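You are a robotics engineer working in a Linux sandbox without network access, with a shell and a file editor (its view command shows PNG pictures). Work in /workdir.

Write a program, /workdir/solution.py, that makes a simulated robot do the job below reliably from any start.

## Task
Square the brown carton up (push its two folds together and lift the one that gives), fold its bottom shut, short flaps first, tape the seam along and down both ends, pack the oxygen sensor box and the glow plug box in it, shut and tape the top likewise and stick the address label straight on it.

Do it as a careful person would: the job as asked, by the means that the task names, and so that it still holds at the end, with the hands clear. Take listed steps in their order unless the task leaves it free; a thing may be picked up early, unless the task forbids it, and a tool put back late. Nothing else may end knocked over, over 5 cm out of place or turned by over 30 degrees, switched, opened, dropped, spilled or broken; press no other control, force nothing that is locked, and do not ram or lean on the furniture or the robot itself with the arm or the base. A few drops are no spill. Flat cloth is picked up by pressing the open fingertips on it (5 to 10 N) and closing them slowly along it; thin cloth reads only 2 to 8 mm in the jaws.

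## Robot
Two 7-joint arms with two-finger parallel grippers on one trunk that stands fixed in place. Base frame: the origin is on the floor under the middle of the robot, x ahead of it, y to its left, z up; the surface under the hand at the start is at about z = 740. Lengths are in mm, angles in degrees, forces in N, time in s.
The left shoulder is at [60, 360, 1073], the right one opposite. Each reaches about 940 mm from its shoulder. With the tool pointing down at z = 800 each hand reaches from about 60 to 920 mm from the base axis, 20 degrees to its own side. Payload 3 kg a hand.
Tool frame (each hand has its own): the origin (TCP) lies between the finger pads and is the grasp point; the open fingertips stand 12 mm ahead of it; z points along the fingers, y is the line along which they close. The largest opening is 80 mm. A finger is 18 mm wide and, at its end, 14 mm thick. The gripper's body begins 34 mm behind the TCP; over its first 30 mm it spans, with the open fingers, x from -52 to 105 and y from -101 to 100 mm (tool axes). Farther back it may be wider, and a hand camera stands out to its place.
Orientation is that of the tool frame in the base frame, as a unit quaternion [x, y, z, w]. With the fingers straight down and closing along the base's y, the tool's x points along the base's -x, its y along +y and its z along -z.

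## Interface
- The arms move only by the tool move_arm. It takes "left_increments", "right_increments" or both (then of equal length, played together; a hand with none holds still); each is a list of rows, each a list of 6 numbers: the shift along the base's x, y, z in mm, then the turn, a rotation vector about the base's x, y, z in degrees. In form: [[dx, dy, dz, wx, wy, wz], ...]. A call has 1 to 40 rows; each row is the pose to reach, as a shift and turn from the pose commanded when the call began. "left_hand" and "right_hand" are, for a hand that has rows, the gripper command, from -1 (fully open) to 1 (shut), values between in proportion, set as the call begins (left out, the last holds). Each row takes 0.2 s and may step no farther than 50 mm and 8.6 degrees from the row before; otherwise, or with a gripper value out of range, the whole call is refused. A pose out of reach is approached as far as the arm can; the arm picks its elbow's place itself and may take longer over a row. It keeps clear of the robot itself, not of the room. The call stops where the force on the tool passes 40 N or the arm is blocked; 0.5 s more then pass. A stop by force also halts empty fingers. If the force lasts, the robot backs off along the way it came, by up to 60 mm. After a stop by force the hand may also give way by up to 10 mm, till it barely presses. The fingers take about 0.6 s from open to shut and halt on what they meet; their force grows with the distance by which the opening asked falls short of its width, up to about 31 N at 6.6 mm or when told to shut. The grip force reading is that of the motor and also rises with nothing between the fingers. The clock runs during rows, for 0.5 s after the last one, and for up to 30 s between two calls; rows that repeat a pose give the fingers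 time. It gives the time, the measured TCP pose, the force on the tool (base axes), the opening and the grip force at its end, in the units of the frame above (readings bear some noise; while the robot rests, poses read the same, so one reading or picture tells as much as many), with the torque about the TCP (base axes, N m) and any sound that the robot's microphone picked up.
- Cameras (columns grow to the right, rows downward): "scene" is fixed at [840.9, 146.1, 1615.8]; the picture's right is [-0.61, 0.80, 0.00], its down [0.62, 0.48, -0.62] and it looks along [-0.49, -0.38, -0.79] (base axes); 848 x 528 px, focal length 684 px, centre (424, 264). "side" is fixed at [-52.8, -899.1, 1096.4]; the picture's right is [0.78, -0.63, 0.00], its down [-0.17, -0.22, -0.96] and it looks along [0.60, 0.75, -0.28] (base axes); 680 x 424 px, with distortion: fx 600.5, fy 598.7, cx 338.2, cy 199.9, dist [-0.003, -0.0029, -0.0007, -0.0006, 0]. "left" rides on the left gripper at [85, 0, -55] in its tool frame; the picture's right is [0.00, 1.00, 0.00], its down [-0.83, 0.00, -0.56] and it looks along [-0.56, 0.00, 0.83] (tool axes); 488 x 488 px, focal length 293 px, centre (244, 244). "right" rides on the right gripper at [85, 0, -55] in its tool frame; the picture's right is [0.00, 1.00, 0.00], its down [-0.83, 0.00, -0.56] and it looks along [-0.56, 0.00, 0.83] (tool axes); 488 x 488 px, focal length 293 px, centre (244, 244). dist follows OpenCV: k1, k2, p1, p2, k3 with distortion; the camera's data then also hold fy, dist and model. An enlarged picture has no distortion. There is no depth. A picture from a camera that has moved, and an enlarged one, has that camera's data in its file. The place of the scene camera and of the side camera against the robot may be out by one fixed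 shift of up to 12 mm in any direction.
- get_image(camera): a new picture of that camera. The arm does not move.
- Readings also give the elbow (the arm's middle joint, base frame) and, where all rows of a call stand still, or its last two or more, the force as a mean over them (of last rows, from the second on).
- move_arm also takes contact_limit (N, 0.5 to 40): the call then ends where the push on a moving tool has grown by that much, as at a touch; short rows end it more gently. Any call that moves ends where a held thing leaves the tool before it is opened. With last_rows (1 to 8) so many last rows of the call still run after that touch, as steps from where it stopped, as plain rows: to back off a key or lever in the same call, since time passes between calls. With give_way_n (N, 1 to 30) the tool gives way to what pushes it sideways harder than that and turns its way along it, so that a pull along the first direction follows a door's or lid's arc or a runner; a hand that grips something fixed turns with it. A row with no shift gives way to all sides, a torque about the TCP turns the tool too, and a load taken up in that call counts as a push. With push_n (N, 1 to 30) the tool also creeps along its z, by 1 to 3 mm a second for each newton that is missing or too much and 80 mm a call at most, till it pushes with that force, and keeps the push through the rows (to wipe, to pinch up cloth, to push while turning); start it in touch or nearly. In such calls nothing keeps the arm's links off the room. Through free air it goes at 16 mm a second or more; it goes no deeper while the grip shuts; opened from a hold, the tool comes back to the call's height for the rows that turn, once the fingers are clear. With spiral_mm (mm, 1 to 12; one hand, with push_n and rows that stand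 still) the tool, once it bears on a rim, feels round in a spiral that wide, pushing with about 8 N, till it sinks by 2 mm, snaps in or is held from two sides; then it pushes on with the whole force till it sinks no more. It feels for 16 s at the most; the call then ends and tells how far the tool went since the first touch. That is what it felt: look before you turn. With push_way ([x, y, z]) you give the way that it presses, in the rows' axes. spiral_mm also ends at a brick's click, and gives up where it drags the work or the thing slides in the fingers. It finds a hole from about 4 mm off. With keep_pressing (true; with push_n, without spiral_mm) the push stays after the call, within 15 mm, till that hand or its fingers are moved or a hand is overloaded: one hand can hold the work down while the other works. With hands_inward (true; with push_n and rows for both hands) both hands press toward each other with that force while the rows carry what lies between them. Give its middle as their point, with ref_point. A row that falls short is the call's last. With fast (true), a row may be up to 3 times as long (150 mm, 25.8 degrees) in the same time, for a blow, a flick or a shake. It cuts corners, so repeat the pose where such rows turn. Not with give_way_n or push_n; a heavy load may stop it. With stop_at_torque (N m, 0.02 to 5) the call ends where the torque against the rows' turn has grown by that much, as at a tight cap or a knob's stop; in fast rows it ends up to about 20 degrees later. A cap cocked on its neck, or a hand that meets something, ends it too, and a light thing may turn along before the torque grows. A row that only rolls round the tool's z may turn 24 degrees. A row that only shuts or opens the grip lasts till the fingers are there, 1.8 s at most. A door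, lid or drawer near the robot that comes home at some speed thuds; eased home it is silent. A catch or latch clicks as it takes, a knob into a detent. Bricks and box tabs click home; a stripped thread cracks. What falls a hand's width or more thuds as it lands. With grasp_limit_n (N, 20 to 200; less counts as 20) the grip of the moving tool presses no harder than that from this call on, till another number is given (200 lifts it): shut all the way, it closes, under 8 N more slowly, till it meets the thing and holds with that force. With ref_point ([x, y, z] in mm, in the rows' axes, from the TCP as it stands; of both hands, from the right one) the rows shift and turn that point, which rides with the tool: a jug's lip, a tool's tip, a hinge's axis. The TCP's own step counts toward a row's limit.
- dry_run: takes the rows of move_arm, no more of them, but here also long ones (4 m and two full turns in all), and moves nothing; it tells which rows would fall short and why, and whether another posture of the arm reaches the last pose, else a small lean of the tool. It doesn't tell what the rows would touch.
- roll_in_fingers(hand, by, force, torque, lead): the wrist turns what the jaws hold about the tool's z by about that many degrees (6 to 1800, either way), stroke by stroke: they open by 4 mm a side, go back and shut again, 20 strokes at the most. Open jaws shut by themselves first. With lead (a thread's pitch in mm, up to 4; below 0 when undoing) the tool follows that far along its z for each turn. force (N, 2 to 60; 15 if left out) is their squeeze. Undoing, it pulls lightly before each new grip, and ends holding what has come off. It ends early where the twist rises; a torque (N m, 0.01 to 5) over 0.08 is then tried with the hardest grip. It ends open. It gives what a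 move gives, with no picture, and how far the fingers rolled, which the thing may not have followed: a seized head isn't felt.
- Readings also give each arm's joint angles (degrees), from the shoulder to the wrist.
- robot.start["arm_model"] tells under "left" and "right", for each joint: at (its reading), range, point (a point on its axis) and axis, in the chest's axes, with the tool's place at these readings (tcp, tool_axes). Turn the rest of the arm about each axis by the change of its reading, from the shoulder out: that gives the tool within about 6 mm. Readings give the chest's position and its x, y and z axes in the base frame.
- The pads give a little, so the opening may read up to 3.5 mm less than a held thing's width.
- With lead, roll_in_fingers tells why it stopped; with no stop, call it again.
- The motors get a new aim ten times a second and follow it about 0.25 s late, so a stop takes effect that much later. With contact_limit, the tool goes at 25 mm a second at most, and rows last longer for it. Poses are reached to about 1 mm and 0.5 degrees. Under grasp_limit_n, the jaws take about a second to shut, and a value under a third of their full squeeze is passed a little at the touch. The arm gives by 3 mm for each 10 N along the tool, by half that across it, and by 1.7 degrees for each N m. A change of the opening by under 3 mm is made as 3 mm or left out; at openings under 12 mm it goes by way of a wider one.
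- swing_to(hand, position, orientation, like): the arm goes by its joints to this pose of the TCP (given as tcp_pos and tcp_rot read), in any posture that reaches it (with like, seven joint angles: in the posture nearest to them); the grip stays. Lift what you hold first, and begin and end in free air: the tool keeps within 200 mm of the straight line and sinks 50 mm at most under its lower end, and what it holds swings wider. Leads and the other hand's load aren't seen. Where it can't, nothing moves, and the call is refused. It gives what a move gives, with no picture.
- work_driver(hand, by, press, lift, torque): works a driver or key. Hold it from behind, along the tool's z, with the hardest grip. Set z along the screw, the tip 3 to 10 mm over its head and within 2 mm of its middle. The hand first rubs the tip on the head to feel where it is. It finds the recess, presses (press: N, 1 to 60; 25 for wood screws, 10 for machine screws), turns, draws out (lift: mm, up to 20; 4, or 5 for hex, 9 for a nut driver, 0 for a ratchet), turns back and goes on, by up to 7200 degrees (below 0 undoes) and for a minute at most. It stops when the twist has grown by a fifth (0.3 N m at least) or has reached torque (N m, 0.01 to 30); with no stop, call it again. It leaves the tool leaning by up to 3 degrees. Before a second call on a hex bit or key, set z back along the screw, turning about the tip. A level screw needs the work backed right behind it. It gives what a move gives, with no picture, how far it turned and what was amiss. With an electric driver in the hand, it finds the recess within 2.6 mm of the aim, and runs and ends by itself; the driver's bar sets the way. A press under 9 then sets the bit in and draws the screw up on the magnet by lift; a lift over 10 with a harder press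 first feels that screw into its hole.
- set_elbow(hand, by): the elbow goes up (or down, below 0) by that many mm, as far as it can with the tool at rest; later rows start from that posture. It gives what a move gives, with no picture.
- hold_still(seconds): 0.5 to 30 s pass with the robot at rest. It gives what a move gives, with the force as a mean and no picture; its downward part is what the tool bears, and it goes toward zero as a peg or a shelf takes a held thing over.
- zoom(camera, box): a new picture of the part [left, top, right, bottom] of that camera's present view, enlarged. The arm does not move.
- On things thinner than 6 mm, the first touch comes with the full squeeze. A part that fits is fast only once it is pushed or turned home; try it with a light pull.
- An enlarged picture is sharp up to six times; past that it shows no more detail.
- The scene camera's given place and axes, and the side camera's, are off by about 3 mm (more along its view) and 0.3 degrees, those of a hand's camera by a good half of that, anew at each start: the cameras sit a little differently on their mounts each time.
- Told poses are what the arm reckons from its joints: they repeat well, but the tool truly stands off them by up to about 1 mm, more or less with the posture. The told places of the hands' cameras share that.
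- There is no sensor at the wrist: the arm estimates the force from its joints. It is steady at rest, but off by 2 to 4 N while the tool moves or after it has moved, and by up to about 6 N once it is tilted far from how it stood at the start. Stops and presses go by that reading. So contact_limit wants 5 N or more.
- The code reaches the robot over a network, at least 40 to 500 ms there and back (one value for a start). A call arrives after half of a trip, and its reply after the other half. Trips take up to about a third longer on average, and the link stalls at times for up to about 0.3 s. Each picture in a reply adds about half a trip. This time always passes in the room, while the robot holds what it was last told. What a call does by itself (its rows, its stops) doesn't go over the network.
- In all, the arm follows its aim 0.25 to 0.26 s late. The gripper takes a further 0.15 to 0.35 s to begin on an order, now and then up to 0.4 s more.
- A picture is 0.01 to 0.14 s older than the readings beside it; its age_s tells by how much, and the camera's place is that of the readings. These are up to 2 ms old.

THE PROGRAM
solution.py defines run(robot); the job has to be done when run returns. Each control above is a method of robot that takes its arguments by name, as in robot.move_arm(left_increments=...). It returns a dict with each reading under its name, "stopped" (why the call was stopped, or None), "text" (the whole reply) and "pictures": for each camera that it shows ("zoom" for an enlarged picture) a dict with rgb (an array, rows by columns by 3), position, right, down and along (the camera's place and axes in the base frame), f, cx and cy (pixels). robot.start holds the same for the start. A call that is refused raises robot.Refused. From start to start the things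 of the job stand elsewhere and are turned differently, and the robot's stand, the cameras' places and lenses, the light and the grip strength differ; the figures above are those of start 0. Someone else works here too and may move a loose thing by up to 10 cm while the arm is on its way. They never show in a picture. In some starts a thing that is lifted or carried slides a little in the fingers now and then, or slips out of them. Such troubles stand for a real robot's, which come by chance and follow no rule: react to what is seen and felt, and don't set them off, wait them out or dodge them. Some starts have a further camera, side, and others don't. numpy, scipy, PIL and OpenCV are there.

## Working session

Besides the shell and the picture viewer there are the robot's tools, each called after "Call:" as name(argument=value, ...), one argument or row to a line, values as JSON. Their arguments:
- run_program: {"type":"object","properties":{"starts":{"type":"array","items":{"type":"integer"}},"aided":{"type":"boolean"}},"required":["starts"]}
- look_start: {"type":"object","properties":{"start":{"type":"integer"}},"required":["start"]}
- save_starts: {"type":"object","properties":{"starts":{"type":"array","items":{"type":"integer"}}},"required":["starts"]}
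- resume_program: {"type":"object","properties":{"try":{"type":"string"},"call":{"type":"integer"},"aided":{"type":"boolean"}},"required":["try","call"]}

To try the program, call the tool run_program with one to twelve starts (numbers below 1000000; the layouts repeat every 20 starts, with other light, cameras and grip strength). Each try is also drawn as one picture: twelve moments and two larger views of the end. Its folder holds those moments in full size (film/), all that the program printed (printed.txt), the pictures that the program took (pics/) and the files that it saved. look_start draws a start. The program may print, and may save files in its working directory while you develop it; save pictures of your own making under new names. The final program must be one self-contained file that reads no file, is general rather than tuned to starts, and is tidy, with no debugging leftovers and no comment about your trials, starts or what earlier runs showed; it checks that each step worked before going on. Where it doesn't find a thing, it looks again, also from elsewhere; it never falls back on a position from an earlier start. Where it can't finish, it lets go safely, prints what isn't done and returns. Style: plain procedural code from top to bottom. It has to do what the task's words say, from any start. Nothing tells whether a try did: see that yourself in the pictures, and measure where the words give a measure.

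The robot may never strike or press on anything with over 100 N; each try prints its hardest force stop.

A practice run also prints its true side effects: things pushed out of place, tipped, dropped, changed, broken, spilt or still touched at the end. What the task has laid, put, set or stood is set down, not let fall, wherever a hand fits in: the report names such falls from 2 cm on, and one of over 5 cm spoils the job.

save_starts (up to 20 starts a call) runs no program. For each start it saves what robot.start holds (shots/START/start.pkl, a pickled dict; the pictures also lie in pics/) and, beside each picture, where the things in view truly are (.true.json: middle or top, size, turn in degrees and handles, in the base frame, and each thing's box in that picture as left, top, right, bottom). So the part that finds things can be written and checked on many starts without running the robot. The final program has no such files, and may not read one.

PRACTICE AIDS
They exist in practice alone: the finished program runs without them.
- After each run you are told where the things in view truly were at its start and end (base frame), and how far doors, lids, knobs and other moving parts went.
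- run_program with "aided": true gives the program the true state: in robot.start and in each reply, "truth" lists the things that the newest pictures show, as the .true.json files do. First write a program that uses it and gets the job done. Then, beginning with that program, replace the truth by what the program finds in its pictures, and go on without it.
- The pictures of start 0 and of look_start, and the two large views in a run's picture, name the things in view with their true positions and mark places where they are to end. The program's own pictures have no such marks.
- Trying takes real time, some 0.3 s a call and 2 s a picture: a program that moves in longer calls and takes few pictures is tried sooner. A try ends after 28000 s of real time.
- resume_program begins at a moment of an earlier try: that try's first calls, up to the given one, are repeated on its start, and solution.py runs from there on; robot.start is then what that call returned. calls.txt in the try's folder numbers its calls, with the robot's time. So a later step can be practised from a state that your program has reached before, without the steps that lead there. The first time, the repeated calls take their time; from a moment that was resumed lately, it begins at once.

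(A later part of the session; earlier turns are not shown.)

```bash
cd /workdir && cat src/5_steps.py
```

```text
# ------------------------------------------------------------------ choosing where to work
def rim_points(half, middle=(0, 0)):
    sides = np.linspace(-1, 1, 9)
    return np.array([(middle[0] + half[0] * a, middle[1] + half[1] * b, 12) for a in sides for b in sides if max(abs(a), abs(b)) == 1])


def best_place(azimuths, strokes, means, footprint, support, height=0.0, loads={}):
    """The place near the carton where it stands free and the arms can play all the strokes, and the one that brings it there."""
    here = world['carton']
    grid = itertools.product(range(320, 721, 20), range(-380, 1, 25), azimuths)
    frames = np.array([here] + [place(*figures) for figures in grid])
    cost = np.linalg.norm(frames[:, :3, 3] - here[:3, 3], axis=1) / 150 + np.linalg.norm(twist(here, frames), axis=1) / 60
    away = np.arange(len(frames)) > 0
    cost += 1.5 * away
    for T, room in ((frames, 25), (blend(np.broadcast_to(here, frames.shape), frames, 0.5), 10)):
        cost += lack(clearance(apply(T, footprint), 0, ('carton',)), room)
    feet = apply(frames, support)
    cost += lack((feet[..., 0] - world['edge'][0] - world['edge'][1] * feet[..., 1]).min(axis=1), 20)
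    frames = frames @ shift(Z * height)
    for paths in strokes:
        for poses in at(frames, paths).values():
            alive = cost < 30
            cost[alive] += lack(clearance(apply(poses[:, alive], HAND[:, :3]), HAND[:, 3], ('carton',)).min(axis=0), 12) / 2
    for paths in [*strokes, means]:
        alive = np.argsort(cost)[:700]
        alive = alive[cost[alive] < cost[alive[0]] + 25]
        frames, cost, away = frames[alive], cost[alive], away[alive]
        cost += rehearse(at(frames, paths), loads=loads if paths is strokes[0] else {})[0] * (away | (paths is not means))
    return frames[cost.argmin()] @ shift(-Z * height)


def apart(a, b):
    return np.linalg.norm(a[:3, 3] - b[:3, 3]) + 2 * np.linalg.norm(twist(a, b))


# ------------------------------------------------------------------ the steps
def find_lying(angle):
    frame, (angle,) = find_carton(lying_shape, [angle], [8], (20, 30) if angle < 8 else (42, 50))
    world['angle'] = angle
    return frame, angle


def find_standing(height, angles):
    frame, (*angles, world['skew']) = find_carton(lambda *a: standing_shape(height, a[:4], a[4]), [*angles, 0], [12, 12, 12, 12, 6])
    return frame, angles


def first_look():
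    views = survey()
    guesses = [(*(p[:2] + np.array([cos(a), sin(a)]) * WIDTH / 2), a) for p in patches(views, 'brown', 0, 30000) for a in range(10, 180, 20)]
    if not guesses:
        raise Trouble('could not find the carton')
    note_carton(place(*fit_carton(views, lambda: lying_shape(2), guesses, ())[0]), lying_shape(2))
    world['angle'] = 2


def slide(paths, end):
    """Press on the carton with both hands and slide it over the table."""
    start = world['carton']
    take_up(start, paths)
    stroke(start, paths, slice(1, 2), speed=150, opening=50)
    stroke(start, paths, slice(2, 3))
    stroke(start, paths, slice(3, 4), speed=10)
    move({h: [bot[h]] * 4 for h in HANDS}, push_n=7)
    move({h: [end @ np.linalg.inv(start) @ bot[h]] for h in HANDS}, swivel=12, push_n=7)
    stroke(end, paths, slice(1, None, -1), speed=100)
    world['carton'] = end
    world['blocks']['carton'] = [(end @ np.linalg.solve(start, T), half) for T, half in world['blocks']['carton']]


def open_walls(frame, angle):
    frame = frame @ shift(X * drift(angle))
    paths, further = squaring(angle, min(10 + 1.3 * bot['failures'], 12.6)), overbending()
    take_up(frame, paths)
    stroke(frame, paths, slice(1, 2), speed=150, opening=40)
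    stroke(frame, paths, slice(2, 3), speed=40)
    stroke(frame, paths, slice(3, 4), speed=15)
    if angle < 8:
        stroke(frame, paths, slice(4, 9), speed=30)
        if np.linalg.norm(reading('right', 'force')) > 18:
            stroke(frame, paths, slice(7, 1, -1), speed=30)
            raise Trouble('the carton tilted and did not open')
    stroke(frame, paths, slice(9 if angle < 8 else 4, None), speed=40)
    for _ in range(2):
        nudge(['right'], Z * 0, push_n=18, push_way=[0, 0, -1], keep_pressing=True)
    move({'left': [frame @ shift(way) @ paths['left'][-1] for way in ((20, 0, 10), (50, 0, 90), (130, 0, 240))]}, speed=100)
    bot['right'] = frame @ further['right'][0]
    stroke(frame, further, slice(1, 5), speed=35, push_n=15, push_way=[0, 0, -1])
    call('hold_still', seconds=15 if angle < 8 else 30)
    stroke(frame, further, slice(5, -2), speed=20)
    stroke(frame, further, slice(-2, None), speed=100)
    note_carton(frame @ shift(-X * drift(90)), lying_shape(90))


def square_up():
    frame, angle = find_lying(world['angle'])
    if angle < 8:
        angle, squared = 2, shift(-X * drift(90))
        flat = rim_points(((LENGTH + WIDTH) / 2, RIM), (-WIDTH / 2, 0))
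        strokes = [squaring(), overbending(), standing_up(squared, squared)]
        goal = best_place(np.arange(67.5, 121, 7.5), strokes, flat_press(), flat, rim_points((LENGTH / 2, 70)))
        if apart(frame, goal) > 1:
            slide(flat_press(), goal)
            frame = find_lying(2)[0]
    if angle < 87:
        open_walls(frame, angle)
        frame, angle = find_lying(90)
    for _ in range(3):
        if 1.2 < abs(angle - 90) < 15:
            paths = trimming(angle)
            take_up(frame, paths)
            stroke(frame, paths, slice(1, 2), speed=120, opening=40)
            stroke(frame, paths, slice(2, 5), speed=15)
            stroke(frame, paths, slice(5, None), speed=120)
            frame, angle = find_lying(90)
    if abs(angle - 90) > 3:
        raise Trouble('the walls stand at %.0f degrees' % angle)


def roll(paths):
    take_up(np.eye(4), paths)
    move({h: p[1] for h, p in paths.items()}, speed=80, opening=45)
    stroke(np.eye(4), paths, slice(2, 3))
    stroke(np.eye(4), paths, slice(3, 4), speed=15)
    stroke(np.eye(4), paths, slice(4, -4), speed=75, swivel=20)
    stroke(np.eye(4), paths, slice(-4, -2), speed=25)
    stroke(np.eye(4), paths, slice(-2, None), speed=100)


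def stand_bottom_up():
    start = world['carton']
    paths = standing_up(np.eye(4), np.eye(4))
    end = best_place(np.arange(67.5, 121, 7.5), [pinching(RIM)], paths, rim_points(HALF), rim_points(HALF))
    roll(standing_up(start, end))
    note_carton(end, standing_shape(RIM, [0] * 4))
    find_standing(RIM, [0] * 4)


def carry(end, height, spread):
    up = shift(Z * height)
    def lay_out(option):
        return carrying(world['carton'] @ up, end @ up, *option, spread, world['skew'] if abs(world['skew']) > 2 else 0)
    paths = lay_out(easiest(list(itertools.product((1, -1), (85, 62, 100, -85))), lay_out))
    take_up(np.eye(4), paths)
    stroke(np.eye(4), paths, slice(1, 2), speed=120, opening=80)
    stroke(np.eye(4), paths, slice(2, 3))
    jaws(HANDS, 0)
    if not all(1.5 < reading(h, 'opening') < 6 for h in HANDS):
        raise Trouble('a flap is not between the fingers')
    stroke(np.eye(4), paths, slice(3, 6), speed=60, swivel=20)
    stroke(np.eye(4), paths, slice(6, 7), speed=25)
    world['carton'] = end
    jaws(HANDS, 80)
    if spread:
        stroke(np.eye(4), paths, slice(7, -1))
    stroke(np.eye(4), paths, slice(-1, None), speed=120)


def fold_short_flaps(height):
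    """Bring the carton to where the short flaps can be folded, bend the long ones out of the hands' way, and fold."""
    paths = short_flap_folding(1)
    carry(best_place(np.arange(40, 76, 5), [paths, pinching(0, True)], pinching(0), rim_points(HALF), rim_points(HALF), height), height, True)
    frame = raised(find_standing(height, [0, 0, -15, -15])[0], height)
    take_up(frame, paths)
    stroke(frame, paths, slice(1, 2), speed=120, opening=80)
    stroke(frame, paths, slice(2, 10))
    stroke(frame, paths, slice(10, 15), speed=20)
    if bot['failures']:
        call('hold_still', seconds=3 * bot['failures'])
    stroke(frame, paths, slice(15, -1), speed=30)
    stroke(frame, paths, slice(-1, None), speed=150)
    if min(find_standing(height, [90, 90, -15, -15])[1][:2]) < 55:
        raise Trouble('a short flap did not stay down')


def fold_long_flaps(height):
    """Bring the carton to where it can be taped, and fold."""
    goal = best_place(np.arange(7, 43, 3.5), [taping_paths(), long_flap_folding()], pinching(0), rim_points(HALF), rim_points((90, 50)),
                      height, {'right': GUN_LOAD})
    if apart(goal, world['carton']) > 1:
        carry(goal, height, False)
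    frame = raised(find_standing(height, [90, 90, -8, -8])[0], height)
    paths = long_flap_folding()
    take_up(frame, paths)
    stroke(frame, paths, slice(1, 2), speed=120, opening=80)
    feel_way(frame, paths, slice(2, 9), 18)
    stroke(frame, paths, slice(9, 11), speed=20)
    call('hold_still', seconds=6)
    stroke(frame, paths, slice(11, -1), speed=30)
    stroke(frame, paths, slice(-1, None), speed=150)
    note_carton(world['carton'], standing_shape(height, [90, 90, 50, 50]))


def come_over(name, finder, hand, grip):
    """Bring the open hand over a thing, and lower as long as its camera shows the thing where it was."""
    for _ in range(4):
        paths = picking(grip(world[name]), hand)
        take_up(np.eye(4), paths, ignore=(name,))
        jaws([hand], 80)
        for row in range(2):
            stroke(np.eye(4), paths, slice(row, row + 1), speed=120)
            expected, found = world[name], finder([photo(hand)])
            if found is None:
                stroke(np.eye(4), paths, slice(1), speed=120)
                survey()
                break
            moved = apart(grip(found), grip(expected)) > 20
            world[name] = blend(expected, found, 0.5) if row and not moved else found
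            if moved:
                stroke(np.eye(4), paths, slice(1), speed=120)
                break
            paths = picking(grip(world[name]), hand)
        else:
            return paths
    raise Trouble('could not get over the ' + name)


def holds_gun():
    return 18 < reading('right', 'opening') < 27


def take_gun():
    paths = come_over('tape gun', find_gun, 'right', lambda pose: pose @ GUN_GRIP)
    world.setdefault('home', world['tape gun'])
    feel_way(np.eye(4), paths, slice(2, 3))
    jaws(['right'], 0, grasp_limit_n=200)
    jaws(['right'], 0)
    if not holds_gun():
        raise Trouble('the handle is not between the fingers')
    bot['right', 'load'], bot['right', 'busy'] = GUN_LOAD, True
    world['blocks'].pop('tape gun', None)
    stroke(np.eye(4), paths, slice(1, None, -1), speed=100)


def return_gun():
    paths = picking(world['home'] @ GUN_GRIP, 'right')
    take_up(np.eye(4), paths, loads={'right': GUN_LOAD}, ignore=())
    stroke(np.eye(4), paths, slice(1, 2), speed=100)
    move({'right': raised(paths['right'][2], 12)})
    move({'right': raised(paths['right'][2], -4)}, speed=15, contact_limit=8)
    jaws(['right'], 80)
    bot['right', 'load'], bot['right', 'busy'] = NO_LOAD, False
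    stroke(np.eye(4), paths, slice(1, None, -1), speed=100)
    world['tape gun'] = find_gun([photo('right')])


def bear_down(force):
    """Step the gun down until it presses with a force."""
    nudge(['right'], Z * -1, speed=15)
    free, push = reading('right', 'force')[2], 0
    for _ in range(14):
        nudge(['right'], Z * (-2 if push < force - 4 else -1))
        push = reading('right', 'force')[2] - free
        if push > force:
            return
    raise Trouble('the roller does not meet the carton')


def tape_seam(height):
    frame, legs, slip = raised(world['carton'], height), taping(), np.eye(4)

    def play(name, speed, **options):
        holds, guns = legs[name]
        paths = {'left': [holding(*key) for key in holds], 'right': [gun_at(*key) @ slip for key in guns]}
        bot['heard'].clear()
        stroke(frame, {h: path for h, path in paths.items() if path}, speed=speed, **options)
    take_up(frame, taping_paths(), loads={'right': GUN_LOAD})
    play('astride', 60, opening=80)
    play('hold', 30, opening=14)
    play('to wall', 80)
    play('up', 25)
    bear_down(7)
    slip = np.linalg.solve(frame @ gun_at(*legs['on top'][1][0]), bot['right'])
    log('note slip', slip[:3, 3])
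    play('first part', 30)
    play('make way', 120)
    play('second part', 30)
    play('come back', 100)
    play('hold again', 25)
    play('down', 25)
    play('cut', 30, swivel=12)
    play('leave', 80)


def turn_on_end():
    start = find_standing(RIM, [90] * 4)[0]
    here = np.eye(4)
    goal = best_place(np.arange(-10, 21, 5), [turning_on_end(here, here), righting()], shut_press(RIM), rim_points((155, HALF[1]), (18, 0)), rim_points((60, 60)))
    if apart(start, goal) > 1:
        slide(shut_press(RIM), goal)
        start = find_standing(RIM, [90] * 4)[0]
    roll(turning_on_end(start, goal))
    note_carton(goal, on_end_shape())


def set_upright():
    frame, paths = find_carton(on_end_shape)[0], righting()
    take_up(frame, paths)
    stroke(frame, paths, slice(1, 3), speed=80, opening=50)
    feel_way(frame, paths, slice(3, 4))
    jaws(['left'], 0)
    if not 1.5 < reading('left', 'opening') < 6:
        raise Trouble('the flap is not between the fingers')
    stroke(frame, paths, slice(4, -2), swivel=15)
    jaws(['left'], 50)
    stroke(frame, paths, slice(-2, None), speed=80)
    note_carton(frame @ shift(X * 50), standing_shape(HALF[2], [0] * 4))
    find_standing(HALF[2], [0] * 4)


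def let_go():
    """After a trouble: draw the hands back and up, with the tape gun only if it is still held."""
    for h in HANDS:
        bot[h] = measured(h)
        if bot[h, 'busy'] and not holds_gun():
            bot[h, 'load'], bot[h, 'busy'] = NO_LOAD, False
        if not bot[h, 'busy']:
            jaws([h], 80)
    for h in HANDS:
        back = bot[h] @ shift(Z * (0 if bot[h, 'busy'] else -30))
        try:
            move({h: [back, raised(back, np.clip(TABLE + 330 - back[2, 3], 40, 200))]}, speed=80)
        except Trouble as trouble:
            print('the %s hand drew back only in part: %s' % (h, trouble))
    if bot['right', 'busy']:
        return_gun()


def attempt(step):
    """Every step begins by looking at how things stand, so one that fails is simply begun again."""
    for bot['failures'] in range(5):
        try:
            if bot['failures']:
                let_go()
            return step()
        except (Trouble, bot['robot'].Refused) as trouble:
            last = trouble
            print('trouble:', trouble)
    raise Trouble(last)


STEPS = [('find the things', first_look),
         ('square the carton', square_up),
         ('stand it bottom up', stand_bottom_up),
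         ('fold the short bottom flaps', lambda: fold_short_flaps(RIM)),
         ('fold the long bottom flaps', lambda: fold_long_flaps(RIM)),
         ('take the tape gun', lambda: (find_standing(RIM, [90, 90, 50, 50]), take_gun())),
         ('tape the bottom', lambda: tape_seam(RIM)),
         ('put the gun back', return_gun),
         ('turn the carton on end', turn_on_end),
         ('set it upright', set_upright)]


def begin(robot):
    bot.update(robot=robot, reply=robot.start, heard=[], failures=0)
    world.update(blocks={'trunk': [block(np.eye(4), (-400, -130, 0), (-60, 130, 1700))]}, packed=[], skew=0.0)
    load_arms(robot.start)
    for h in HANDS:
        bot[h], bot[h, 'load'], bot[h, 'busy'] = measured(h), NO_LOAD, False
```

```bash
cd /workdir && cat src/4_vision.py
```

```text
# ------------------------------------------------------------------ seeing
# A shape is a list of convex pieces, each given by its corners. A thing is found by moving its shape
# until the outline covers the pixels of its colour.
BOXES = {'oxygen sensor box': ((130.0, 50.0, 40.0), 'blue'), 'glow plug box': ((110.0, 45.0, 35.0), 'orange')}
FEEDER_HALF = np.array([59.0, 60.0, FEEDER_HEIGHT / 2])
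LABEL_OFFSET = -26.0                  # from the middle of the feeder to that of the label
LEAFLET_HALF = np.array([96.5, 210.0, 132.5])
FINE = 2                              # masks are finer than pictures by this much


def project(view, points):
    d = points - view['position']
    depth = np.maximum(d @ view['along'], 20)
    return np.stack([view['cx'] + view['f'] * (d @ view['right']) / depth, view['cy'] + view['f'] * (d @ view['down']) / depth], -1)


def sight(view, pixels):
    return view['along'] + ((pixels[..., :1] - view['cx']) * view['right'] + (pixels[..., 1:] - view['cy']) * view['down']) / view['f']


def on_plane(view, pixels, z):
    rays = sight(view, pixels)
    return view['position'] + rays * (z - view['position'][2]) / np.minimum(rays[..., 2:], -0.05)


def outline(view, shape, pose):
    mask = np.zeros(view['seen'].shape, np.uint8)
    for piece in shape:
        pixels = (project(view, apply(pose, piece)) * FINE - 0.5) * 16
        cv2.fillConvexPoly(mask, cv2.convexHull(pixels.clip(-2e5, 2e5).round().astype(np.int32)), 1, cv2.LINE_8, 4)
    return mask


def unhidden(view, pixels):
    """Where a hand's picture shows neither its own open fingers nor the other arm."""
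    column, row = pixels[..., 0] - view['cx'], pixels[..., 1] - view['cy']
    middles, radii = arm_now(other(view['hand']))
    middles = middles - view['position']
    rays = sight(view, pixels[4::8, 4::8])
    ahead = np.maximum(rays @ middles.T / np.linalg.norm(rays, axis=2, keepdims=True), 0)
    hidden = ((middles ** 2).sum(axis=1) - ahead ** 2 < (radii + 10) ** 2).any(axis=2)
    return ((row < 64) | (np.abs(column) < 92) & (row < 215)) & (cv2.resize(hidden.astype(np.uint8), row.shape) == 0)


def balanced(view, rgb):
    """The picture's colours as shares of the bare table's, which evens out colour cast and shade."""
    x, y = view['ground'][..., 0], view['ground'][..., 1]
    near, depth = (world['edge'][0] + 20, 420) if world.get('edge') else (450, 170)
    over = view['seen'] & (x > near) & (x < near + depth) & (y > -750) & (y < 250)
    tint = np.log(rgb / rgb[..., 1:2])
    if (view['hand'], 'cast') not in bot:
        sample = tint[over]
        blue = sample[:, 2] - sample[:, 0]
        bot[view['hand'], 'cast'] = np.median(sample[np.abs(blue - np.percentile(blue, 70)) < 0.05], axis=0)
    cast = bot[view['hand'], 'cast']
    bare = over & (np.abs(tint - cast).max(axis=2) < 0.07)
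    green = rgb[..., 1]
    shade = usual = np.percentile(green[bare], 60) if bare.sum() > 2000 else 170.0
    for _ in range(3):
        weight = (bare & (green > 0.72 * shade) & (green < 1.15 * shade)).astype(np.float32)
        shade = (cv2.blur(weight * green, (241, 241)) + 0.01 * usual) / (cv2.blur(weight, (241, 241)) + 0.01)
    return (rgb / np.exp(cast) / shade[..., None]).astype(np.float32)


def photo(hand):
    """A picture of a hand's camera, with masks of its colours."""
    view = dict(call('get_image', camera=hand)['pictures'][hand], hand=hand)
    rgb = cv2.resize(cv2.GaussianBlur(view['rgb'].astype(np.float32), (0, 0), 0.7), None, fx=FINE, fy=FINE) + 1
    pixels = (np.dstack(np.mgrid[:len(rgb), :len(rgb)][::-1]) + 0.5) / FINE
    view.update(seen=unhidden(view, pixels), ground=on_plane(view, pixels, TABLE))
    hue, strength, light = cv2.split(cv2.cvtColor(balanced(view, rgb), cv2.COLOR_RGB2HSV))
    hue = (hue + 180) % 360 - 180
    view.update(hue=hue, strength=strength, light=light, colours={
        'table': (strength < 0.12) & (light > 0.68),
        'brown': (hue > 24) & (hue < 50) & (strength > 0.22) & (light > 0.12),
        'orange': (hue > 7) & (hue < 26.5) & (strength > 0.18) & (light > 0.7),
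        'red': (hue > -15) & (hue < 9) & (strength > 0.33) & (light > 0.25),
        'blue': (hue > -155) & (hue < -105) & (strength > 0.14) & (light > 0.4),
        'dark': (strength < 0.3) & (light < 0.7),
        'cream': (hue > 10) & (hue < 70) & (strength > 0.045) & (strength < 0.22) & (light > 0.8)})
    return view


def votes(view, table=-1.0, rest=0.0, **colours):
    """How much each pixel speaks for a thing: so much for each colour named, for the bare table and for the rest."""
    weight = np.where(view['colours']['table'], table, rest)
    for colour, value in colours.items():
        weight[view['colours'][colour]] = value
    return cv2.GaussianBlur((weight * view['seen']).astype(np.float32), (0, 0), 1.5)


def fit(views, weights, shape_of, guesses, steps=(), inverted=()):
    """The best (x, y, azimuth, further figures of the shape) near the guesses, and the share of its outline that agrees.

    Inverted are pieces of the shape that must not have its colour."""
    def total(masks):
        return sum(cv2.mean(w, m)[0] * cv2.countNonZero(m) for w, m in zip(weights, masks))

    def cover(figures):
        pose, shape = place(*figures[:3]), shape_of(*figures[3:])
        masks = [outline(view, shape, pose) for view in views]
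        return total(masks) - (2 * total([outline(view, inverted, pose) for view in views]) if inverted else 0), masks

    def climb(figures, scale):
        simplex = np.vstack([figures, figures + np.diag([16, 16, 8, *steps]) * scale])
        result = minimize(lambda f: -cover(f)[0], figures, method='Nelder-Mead',
                          options=dict(initial_simplex=simplex, xatol=abs(scale), fatol=np.inf, maxfev=100 * len(figures)))
        return result.fun, result.x
    starts = sorted(np.array(guesses, float), key=lambda g: -cover(g)[0])[:3]
    figures = min((climb(g, 2) for g in starts), key=lambda c: c[0])[1]
    for scale in (-1, 0.4, -0.15):
        figures = climb(figures, scale)[1]
    score, masks = cover(figures)
    area = sum(np.count_nonzero(m[v['seen']]) for v, m in zip(views, masks))
    spill = [w[(cv2.dilate(m, np.ones((25, 25))) > cv2.dilate(m, np.ones((7, 7)))) & v['seen']] for v, w, m in zip(views, weights, masks)]
    return figures, score / max(area, 1500) - max(0, np.mean(np.r_[np.concatenate(spill), -1] > 0.5) - 0.1)


def over_table(points):
    depth = points[..., 0] - world['edge'][0] - world['edge'][1] * points[..., 1]
    return (depth > 0) & (depth < 650) & (points[..., 1] > -950) & (points[..., 1] < 450)


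def blobs(view, colour, z, least):
    """The place at a height, and the hull in the picture, of each patch of a colour on the table that covers so many mm2."""
    mask = cv2.morphologyEx((view['colours'][colour] & view['seen']).astype(np.uint8), cv2.MORPH_CLOSE, np.ones((9, 9)))
    for contour in cv2.findContours(mask, cv2.RETR_EXTERNAL, cv2.CHAIN_APPROX_NONE)[0]:
        point = on_plane(view, contour[:, 0].mean(axis=0) / FINE, TABLE + z)
        area = cv2.contourArea(contour) * ((point - view['position']) @ view['along'] / view['f'] / FINE) ** 2
        if area > least and over_table(point):
            yield point, cv2.convexHull(contour)


def patches(views, colour, z, least):
    return [point for view in views for point, hull in blobs(view, colour, z, least)]


def block(pose, low, high):
    return pose @ shift((np.array(low) + high) / 2), (np.array(high) - low) / 2


def lying_shape(angle):
    folds = [(LENGTH / 2 - a - b * cos(angle), BOARD + b * sin(angle)) for a in (0, LENGTH) for b in (0, WIDTH)]
    return [np.array([(x + BOARD * sin(angle) * dx, y, z + dz) for x, z in folds for y in (-RIM, RIM) for dx in (-1, 1) for dz in (-BOARD, BOARD)])]


def standing_shape(height, angles, skew=0.0):
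    """The carton with the middle of its walls at a height; the upper flaps (+x, -x, +y, -y) are folded in by the angles."""
    shape = [corners(-HALF, HALF * (1, 1, -1))] if height < RIM else []
    for outward, hinge, angle in zip((X, -X, Y, -Y), (SHORT_HINGE, SHORT_HINGE, LONG_HINGE, LONG_HINGE), angles):
        across = np.cross(Z, outward)
        ends = np.outer([-1, 1], across * (HALF @ np.abs(across)))
        top = outward * (HALF @ np.abs(outward)) + Z * hinge[2]
        tip = top + (Z * cos(angle) - outward * sin(angle)) * FLAP
        shape += [np.vstack([ends + top, ends + top * (1, 1, 0) - Z * height]), np.vstack([ends * 0.97 + top, ends * 0.97 + tip])]
    return [piece @ np.array([X, (sin(skew), cos(skew), 0), Z]) + Z * height for piece in shape]


def on_end_shape():
    return [apply(on_end(np.eye(4)), corners(-OPEN, HALF))]


def gun_shape(face):
    ring = np.array([(cos(a), sin(a), 0) for a in range(0, 360, 15)]) * ROLL_RADIUS + ROLL
    pieces = [corners((-153.5, -27, -15), (-24, -6, 15)), np.vstack([ring + Z * 24, ring - Z * 24])]
    return [piece * (1, face, face) + Z * GUN_HALF_HEIGHT for piece in pieces]


def find_gun(views):
    """The tape gun, on either of its sides."""
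    weights = [votes(v, brown=0.3, orange=0.3, red=1) for v in views]
    results = []
    for face in (1, -1):
        guesses = [(*(p - apply(turn(Z, a), np.array([[x, y * face, 0]]))[0])[:2], a) for p in patches(views, 'red', 45, 1200)
                   for a in range(0, 360, 15) for x, y in ((-90, -16.5), ROLL[:2])]
        if guesses:
            results.append((*fit(views, weights, lambda: gun_shape(face), guesses), face))
    if not results or max(r[1] for r in results) < 0.45:
        return None
    figures, _, face = max(results, key=lambda r: r[1])
    pose = place(*figures, GUN_HALF_HEIGHT) @ turn(X, 90 - 90 * face)
    world['blocks']['tape gun'] = [block(pose, (-154, -27, -29), (-18, -6, 16)), block(pose, (-18, -45, -29), (90, 63, 29)),
                                   block(pose, (90, -63, -29), (154, -10, 29))]
    return pose


def find_box(views, name):
    size, colour = BOXES[name]
    low, high = np.multiply(size, (-0.5, -0.5, 0)), np.multiply(size, (0.5, 0.5, 1))
    guesses = [(p[0], p[1], a) for p in patches(views, colour, size[2], 400) for a in range(0, 180, 20)]
    if not guesses:
        return None
    for view in views:
        hulls = [hull for point, hull in blobs(view, colour, size[2], 300)]
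        view['colours']['box'] = sum(cv2.fillConvexPoly(np.zeros(view['seen'].shape, np.uint8), hull, 1) for hull in hulls) > np.zeros_like(view['seen'])
    weights = [votes(v, rest=-0.5, box=1, red=-1) for v in views]
    figures, quality = fit(views, weights, lambda: [corners(low, high)], guesses)
    if quality < 0.5:
        return None
    world['blocks'][name] = [block(place(*figures), low, high)]
    return place(*figures)


def label_shape():
    return [corners((-LABEL_LENGTH / 2, -LABEL_WIDTH / 2, 0), (LABEL_LENGTH / 2, LABEL_WIDTH / 2, 0))]


def find_feeder(views):
    """The dark feeder round its pale label, with x pointing away from the end where the label sticks out."""
    low, high = FEEDER_HALF * (-1, -1, 0), FEEDER_HALF * (1, 1, 2)
    label = label_shape()[0] + (LABEL_OFFSET, 0, FEEDER_HEIGHT)
    guesses = [(p[0] + x, p[1] + y, a) for p in patches(views, 'dark', 45, 4000)
               for x, y, a in itertools.product((-25, 0, 25), (-25, 0, 25), range(0, 360, 30))]
    if not guesses:
        return None
    weights = [votes(v, rest=-1, dark=1) for v in views]
    figures, quality = fit(views, weights, lambda: [corners(low, high), label], guesses, inverted=[label])
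    if quality < 0.5:
        return None
    pose = place(*figures)
    world['blocks']['feeder'] = [block(pose, low, high), block(pose, label.min(axis=0) - Z * 5, label.max(axis=0))]
    return pose


def find_leaflet(views):
    """The leaflet leans away from the robot."""
    x, y, z = LEAFLET_HALF
    shape = [np.array([(-x, -y, 0), (-x, y, 0), (x, -y, 2 * z), (x, y, 2 * z)])]
    weights = [votes(v, rest=-0.3, brown=0, cream=1) for v in views]
    figures, quality = fit(views, weights, lambda: shape, list(itertools.product(range(650, 1101, 75), range(-600, 101, 100), [0])))
    if quality < 0.25:
        return None
    pose = place(*figures)
    lean = pose @ shift(Z * z) @ turn(Y, np.degrees(np.arctan2(x, z)))
    world['blocks']['leaflet'] = [block(lean, (0, -y, -np.hypot(x, z)), (40, y, np.hypot(x, z)))]
    return pose


def find_edge(views):
    """The near edge of the table as (x at y = 0, slope): the line with light beyond it and dark before it."""
    points = np.concatenate([v['ground'][v['seen']][::7] for v in views])
    light = np.concatenate([((v['light'] > 0.62) | v['colours']['brown'])[v['seen']][::7] for v in views])
    near = (points[:, 1] > -650) & (points[:, 1] < 200)
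    lines = []
    for slope in np.linspace(-0.3, 0.3, 25):
        x = points[near, 0] - slope * points[near, 1]
        bright, count = (np.convolve(np.histogram(x, np.arange(100, 650, 4), weights=w)[0], np.ones(8), 'valid') for w in (light[near] * 1.0, None))
        share = (bright + 5) / (count + 10)
        step = share[8:] - share[:-8]
        lines.append((step.max(), 132 + 4 * step.argmax(), slope))
    contrast, x, slope = max(lines)
    return (x, slope) if contrast > 0.35 else None


def camera_pose(target, side, slant, distance):
    """The tool pose whose camera looks down at the target from one side, with the fingers out of the way."""
    out = np.array([cos(side), sin(side), 0])
    T = tool((0, 0, 0), -Z * cos(slant - 19) - out * sin(slant - 19), out)
    return shift(target + (Z * cos(slant) + out * sin(slant)) * distance - T[:3, :3] @ (85, 0, -55)) @ T


def look(target, distance, hands=HANDS, again=0, slants=(20, 30)):
    """Pictures of a place; each look again comes from other sides."""
    sides = {'left': (60, 100, 140, 180), 'right': (-20, -60, -100, -140)}
    options = list(itertools.product(*[[(side + 20 * again, slant + 5 * again) for side in sides[h] for slant in slants] for h in hands]))
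    def lay_out(option):
        return {h: [camera_pose(np.array(target), *way, distance + 40 * again)] for h, way in zip(hands, option)}
    take_up(np.eye(4), lay_out(easiest(options, lay_out, ignore=())), ignore=())
    if min(reading(h, 'opening') for h in hands) < 75:
        jaws(hands, 80)
    return [photo(h) for h in hands]


def survey():
    """Find the table's edge and the things that stand on it; gives the pictures."""
    finders = {'tape gun': find_gun, 'feeder': find_feeder, 'leaflet': find_leaflet}
    finders.update({name: lambda views, name=name: find_box(views, name) for name in BOXES if name not in world['packed']})
    for again in range(3):
        views = []
        for x, back in ((400, 16), (540, 8)):
            fingers = -Z * cos(back) - X * sin(back)
            take_up(np.eye(4), {h: [tool((x - 40 * again, -220 + (240 + 60 * again) * SIDE[h], 1220), fingers, -X)] for h in HANDS})
            views += [photo(h) for h in HANDS]
        world['edge'] = world.get('edge') or find_edge(views)
        for name in list(finders) if world['edge'] else ():
            pose = finders[name](views)
            if pose is not None:
                world[name] = pose
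                del finders[name]
        if not finders:
            return views
    missing = [name for name in finders if name not in world]
    if missing:
        raise Trouble('could not find: ' + ', '.join(missing))
    return views


def fit_carton(views, shape_of, guesses, steps):
    weights = [votes(v, rest=-0.5, brown=1) for v in views]
    for view, weight in zip(views, weights):
        for name in ('tape gun', 'feeder', *BOXES):
            for T, half in world['blocks'].get(name, ()):
                weight[outline(view, [corners(-half, half)], T) > 0] *= 0.3
        if world['packed']:
            weight[view['colours']['blue'] | view['colours']['orange']] = 0
    return fit(views, weights, shape_of, guesses, steps)


def find_carton(shape_of, figures=(), steps=(), slants=(30, 42)):
    """Look for the carton where it should be, then all about; gives its frame on the table and the figures of its shape."""
    last, (middle, half) = world['carton'], world['blocks']['carton'][0]
    for again in range(3):
        views = look(middle[:3, 3], min(3 * np.linalg.norm(half), 600), again=again, slants=slants) if again < 2 else survey()
        guesses = [(*last[:2, 3], azimuth(last), *figures)]
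        guesses += [(*p[:2], azimuth(last) + a, *figures) for p in patches(views, 'brown', half[2], 15000) for a in (-60, -30, 0, 30, 60, 90)]
        found, quality = fit_carton(views, shape_of, guesses, steps)
        if quality > 0.8:
            frame = place(*found[:2], (found[2] - azimuth(last) + 90) % 180 - 90 + azimuth(last))
            note_carton(frame, shape_of(*found[3:]))
            return frame, found[3:]
    raise Trouble('the carton does not look as it should')


def note_carton(frame, shape):
    world['carton'] = frame
    world['blocks']['carton'] = [block(frame, np.vstack(shape).min(axis=0), np.vstack(shape).max(axis=0))]
```

```bash
cd /workdir && cat dev/harness.py tools/build.py tools/sum.sh tools/go.sh tools/lg.sh; cat tools/off.py; ls runs | tail -5; ls out | tail -30
```

```text
# ---- development harness
import pickle, time, base64, traceback
np.set_printoptions(precision=1, suppress=True, linewidth=200)
DEV = dict(calls=0, truth={})
class Proxy:
    def __init__(s, r): s.r = r; s.start = r.start; s.Refused = r.Refused
    def __getattr__(s, n):
        def f(**k):
            r = getattr(s.r, n)(**k)
            DEV['calls'] += 1
            DEV['fresh'] = [x['name'] for x in r.get('truth') or []]
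            for x in r.get('truth') or []: DEV['truth'][x['name']] = x
            skip = ('stops so far', 't:', 'left_', 'right_', 'chest', 'left joints allow', 'right joints allow', 'hardest press')
            e = [l[:150] for l in r['text'].split('\n') if l and not l.startswith(skip)] if n in ('move_arm', 'swing_to') else []
            if n in ('move_arm', 'swing_to'):
                log('  #%d %s L%s F%s o%.0f R%s F%s o%.1f %s' % (DEV['calls'], n[:5], np.round(r['left_tcp_pos']), np.round(r['left_force']), r['left_opening'], np.round(r['right_tcp_pos']), np.round(r['right_force']), r['right_opening'], e or ''), np.round(r['right_wrist_torque'], 1) if bot['right', 'busy'] else '', near(r), short_truth() if VERBOSE else '')
            return r
        return f
def log(*a):
    with open('log.txt', 'a') as f: print(*a, file=f)
import builtins
def say(*a):
    log(*a); builtins.print(*a)
def print(*a, file=None):
    builtins.print(*a, file=file) if file else log('note', *a)
def joints_text():
    return ' '.join('%s=%.0f' % (''.join(w[0] for w in n.split()[2:]), x['now']) for n, x in sorted(DEV['truth'].items()) if 'now' in x)
def true_carton():
    t = DEV['truth']; w = [t.get('brown carton' + k) for k in ('', ' back wall')]
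    if not all(w): return ''
    return 'true front %s yaw %s tilt %s mid %s' % (w[0]['centre'], w[0]['yaw'], w[0]['tilt'], (np.array(w[0]['centre']) + w[1]['centre']) / 2)
def wrap(name, after):
    inner = globals()[name]
    def f(*a, **k):
        t = time.process_time(); r = inner(*a, **k); after(r, time.process_time() - t, *a); return r
    globals()[name] = f
def fig(T): return None if T is None else np.r_[T[:2, 3], azimuth(T)]
wrap('fit', lambda r, t, *a: log('  fit', r[0], 'q%.2f %.1fs' % (r[1], t)))
wrap('find_carton', lambda r, t, *a: log(' carton', fig(r[0]), r[1], true_carton(), flaps_text()))
wrap('best_place', lambda r, t, *a: log(' place', fig(r), '%.0fs' % t))
wrap('rehearse', lambda r, t, *a: log('  rehearse n%d best %.1f' % (len(r[0]), r[0].min())))
def after_survey(r, t):
    log(' edge', world['edge'])
    for k, n in (('tape gun', 'red tape gun'), ('feeder', 'label feeder'), ('leaflet', 'leaflet'), *zip(BOXES, BOXES)):
        x = DEV['truth'].get(n, {}); log(' ', k, fig(world.get(k)), 'true', x.get('centre'), x.get('yaw'))
wrap('survey', after_survey)
def run(robot):
    if STATE:
        b, w, DEV['calls'] = pickle.loads(base64.b64decode(STATE)); bot.update(b); bot.setdefault('failures', 0); world.setdefault('skew', 0); world.update(w); bot['robot'] = Proxy(robot)
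        if 'left_tcp_pos' in robot.start: bot['reply'] = robot.start
    else: begin(Proxy(robot))
    for i, (name, step) in list(enumerate(STEPS))[FIRST:LAST]:
        b = {k: v for k, v in bot.items() if k != 'robot'}; b['reply'] = {k: v for k, v in b['reply'].items() if k not in ('pictures', 'truth')}
        pickle.dump((b, world, DEV['calls']), open('state%d.pkl' % i, 'wb'))
        log('STEP', i, name, 'call', DEV['calls'], 't', bot['reply']['t'])
        try:
            (attempt(step) if RETRY else step())
        except Exception as e:
            say('FAILED', i, name, repr(e)); log(traceback.format_exc()); return
    b = {k: v for k, v in bot.items() if k != 'robot'}; b['reply'] = {k: v for k, v in b['reply'].items() if k not in ('pictures', 'truth')}
    pickle.dump((b, world, DEV['calls']), open('state%d.pkl' % (i + 1), 'wb'))
    say('DONE to', i, 'call', DEV['calls'])
def enter(robot):
    b, w, DEV['calls'] = pickle.loads(base64.b64decode(STATE)); bot.update(b); bot.setdefault('failures', 0); world.setdefault('skew', 0); world.update(w); bot['robot'] = Proxy(robot)
    if 'left_tcp_pos' in robot.start: bot['reply'] = robot.start
    else: call('hold_still', seconds=0.5)
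    for h in HANDS: bot[h] = measured(h)
def show(tag='', names=('lw',)):
    t = DEV['truth'].get('brown carton', {})
    log(tag, 'front', t.get('centre'), t.get('yaw'), 'tilt', t.get('tilt'), [w for w in joints_text().split() if w.split('=')[0] in names])
def zoom_at(cam, at, size, name):
    v = call('get_image', camera=cam)['pictures'][cam]; c = project(v, np.array(at, float)); r = size * v['f'] / ((at - v['position']) @ v['along']) / 2
    z = call('zoom', camera=cam, box=[int(max(0, c[0] - r)), int(max(0, c[1] - r)), int(min(v['rgb'].shape[1], c[0] + r)), int(min(v['rgb'].shape[0], c[1] + r))])
    cv2.imwrite(name + '.png', z['pictures']['zoom']['rgb'][..., ::-1])

def near(r):
    g = gap(*[balls(h, np.array(r[h + '_joint angles']), bot[h, 'load']) for h in HANDS])
    return 'gap%.0f' % g if g < 40 else ''
def short_truth():
    name = 'brown carton inside' if VERBOSE == 2 else 'brown carton'
    t = DEV['truth'].get(name, {})
    text = '%s %s t%s ' % (np.array(t.get('centre', t.get('top', []))), t.get('yaw'), t.get('tilt')) + ' '.join(w for w in joints_text().split() if w[:2] not in ('bw', 'rw') and abs(float(w.split('=')[1])) > 1.9)
    if name not in DEV['fresh']: text = '?' + text
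    old, DEV['text'] = DEV.get('text'), text
    return '| ' + text if text != old else ''
def flaps_text():
    return ' '.join(w for w in joints_text().split() if w[:2] not in ('bw', 'rw') and abs(float(w.split('=')[1])) > 1)
wrap('find_gun', lambda r, t, *a: log(' gun', fig(r), DEV['truth'].get('red tape gun', {}).get('centre'), DEV['truth'].get('red tape gun', {}).get('yaw')))

def inspect_tape(height, tag='i'):
    f=raised(world['carton'],height)
    for k,(x,side,hands) in enumerate(((-123,azimuth(f)+180,['right']),(123,azimuth(f)+40,['left']))):
        h=hands[0]; target=apply(f,np.array([[x*0.8,0,40.]]))[0]
        def lay_out(o): return {h:[camera_pose(target,side+o[0],o[1],o[2])]}
        take_up(np.eye(4),lay_out(easiest([(a,b,c) for a in (0,-25,25,-50) for b in (50,40) for c in (260,330)],lay_out,ignore=())),ignore=())
        jaws([h],80); v=photo(h); cv2.imwrite('%s%d.png'%(tag,k),v['rgb'][...,::-1])

_travel=travel
def travel(goals):
    direct=[[(h, goals[h]) for h in order] for order in itertools.permutations(goals)]
    r=max(room_on_way(l) for l in direct)
    if r<15: log('note direct room %.0f'%r)
    _travel(goals)
"""build.py [from=RUN:STEP] [last=N] [retry=1] [verbose=1] [extra=file] | final"""
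import sys,glob,base64,pickle,ast
o=dict(a.split('=') for a in sys.argv[1:] if '=' in a)
s=''.join(open(f).read() for f in sorted(glob.glob('/workdir/src/[0-9]*.py')))
if 'final' not in sys.argv:
    state,first='',0
    if 'from' in o:
        r,first=o['from'].split(':'); d=glob.glob('/workdir/runs/%s_*'%r)[0]
        raw=open('%s/state%s.pkl'%(d,first),'rb').read(); state=base64.b64encode(raw).decode()
        print('resume',d.split('/')[-1],'call',pickle.loads(raw)[2])
    s+='\nSTATE=%r\nFIRST,LAST,RETRY,VERBOSE=%s,%s,%s,%s\n'%(state,first,o.get('last',99),o.get('retry',0),o.get('verbose',0))+open('/workdir/dev/harness.py').read()
    if 'extra' in o: s+=open(o['extra']).read()
ast.parse(s); open('/workdir/solution.py','w').write(s)
#!/bin/sh
# one-line-per-event summary of a run (default newest)
d=${1:-$(basename $(ls -d /workdir/runs/* | tail -1))}
W=400 /workdir/tools/lg.sh $d | grep -e STEP -e '^ carton' -e FAIL -e '^ place' -e heard -e rehearse -e stopped -e 'out of reach' -e '^ note' | grep -v 'rehearse n[0-9]* best [0-4]\.' | sed -E 's/true front \[[^]]*\] //; s/tilt [0-9]+ //; s/move_ //; s/\| .*//' | cut -c1-${W:-170}
#!/bin/sh
# shortened log of the newest run
d=$(ls -d /workdir/runs/* | tail -1); W=${W:-200} /workdir/tools/lg.sh $(basename $d) | grep -v -e 'swing.*o[0-9]* *$' -e '^ fit' | sed -E 's/move_ //'
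#!/bin/sh
d=$(ls -d /workdir/runs/$1* | head -1)
grep -v -e 'rehearse' -e '^  File' -e '^    ' -e Traceback $d/log.txt | sed -E -e 's/\.( |\])/\1/g' -e 's/\[ */[/g' -e 's/  */ /g' -e 's/-0( |\])/0\1/g' | cut -c1-${W:-170}
import glob,pickle,time,sys
for f in sorted(glob.glob('/workdir/src/[0-9]*.py')): exec(compile(open(f).read(),f,'exec'))
np.set_printoptions(precision=1,suppress=True,linewidth=200)
st=pickle.load(open('/workdir/shots/0/start.pkl','rb')); load_arms(st); bot['reply']=dict(st); world['blocks']={}
for h in HANDS: bot[h,'load']=NO_LOAD; bot[h,'busy']=False; bot['reply'][h+'_joint angles']=REST
def table(name,fn,xs,ys,azs):
    t=time.time(); C=[(x,y,a) for a in azs for x in xs for y in ys]
    cost=fn(C).reshape(len(azs),len(xs),len(ys))
    print('##',name,'%.1fs'%(time.time()-t),'cols y',ys,'az',azs)
    for i,x in enumerate(xs): print(x,' | '.join(''.join('%3s'%('#' if c>=99 else '%d'%c) for c in cost[k,i]) for k in range(len(azs))))
def set_layout(n,boxes=True):
    """obstacles of layout n from the saved truth"""
    sys.path.insert(0,'/workdir/tools'); from layouts import layout
    t=layout(n); world['blocks']={}
    for k,name in (('oxygen sensor box',)*2,('glow plug box',)*2):
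        if boxes: s=np.array(BOXES[name][0]); world['blocks'][name]=[block(place(*t[k]['centre'][:2],t[k]['yaw']),s*(-.5,-.5,0),s*(.5,.5,1))]
    f=t.get('label feeder',dict(centre=(863,80),yaw=-90)); p=place(*f['centre'][:2],f['yaw']+90)
    world['blocks']['feeder']=[block(p,FEEDER_HALF*(-1,-1,0),FEEDER_HALF*(1,1,2)),block(p,(-83,-38,70),(31,38,75))]; world['feeder']=p
    edge={14:490,10:420,9:385,11:350,17:400,1:260,3:285,2:215,12:230,19:215,18:255,6:215,15:235,13:195,8:200}.get(n,185); world['edge']=(edge,0)
    l=t.get('leaflet',dict(centre=(edge+585,f['centre'][1]-340),yaw=-90)); x,y,z=LEAFLET_HALF
    lean=place(*l['centre'][:2],l['yaw']+90)@shift(Z*z)@turn(Y,np.degrees(np.arctan2(x,z))); world['blocks']['leaflet']=[block(lean,(0,-y,-np.hypot(x,z)),(40,y,np.hypot(x,z)))]
085_start0
086_start0
087_start0
088_start0
089_start0
o31.py
o32.py
o33.py
o34.py
o35.py
o36.py
o37.py
o38.py
o39.py
o4.py
o40.py
o41.py
o42.py
o43.py
o44.py
o5.py
o6.py
o7.py
o8.py
o9.py
scenes.png
scenes0.png
scenes1.png
t.png
t2.png
v1.py
v2.py
v3.py
v4.py
v5.py
```

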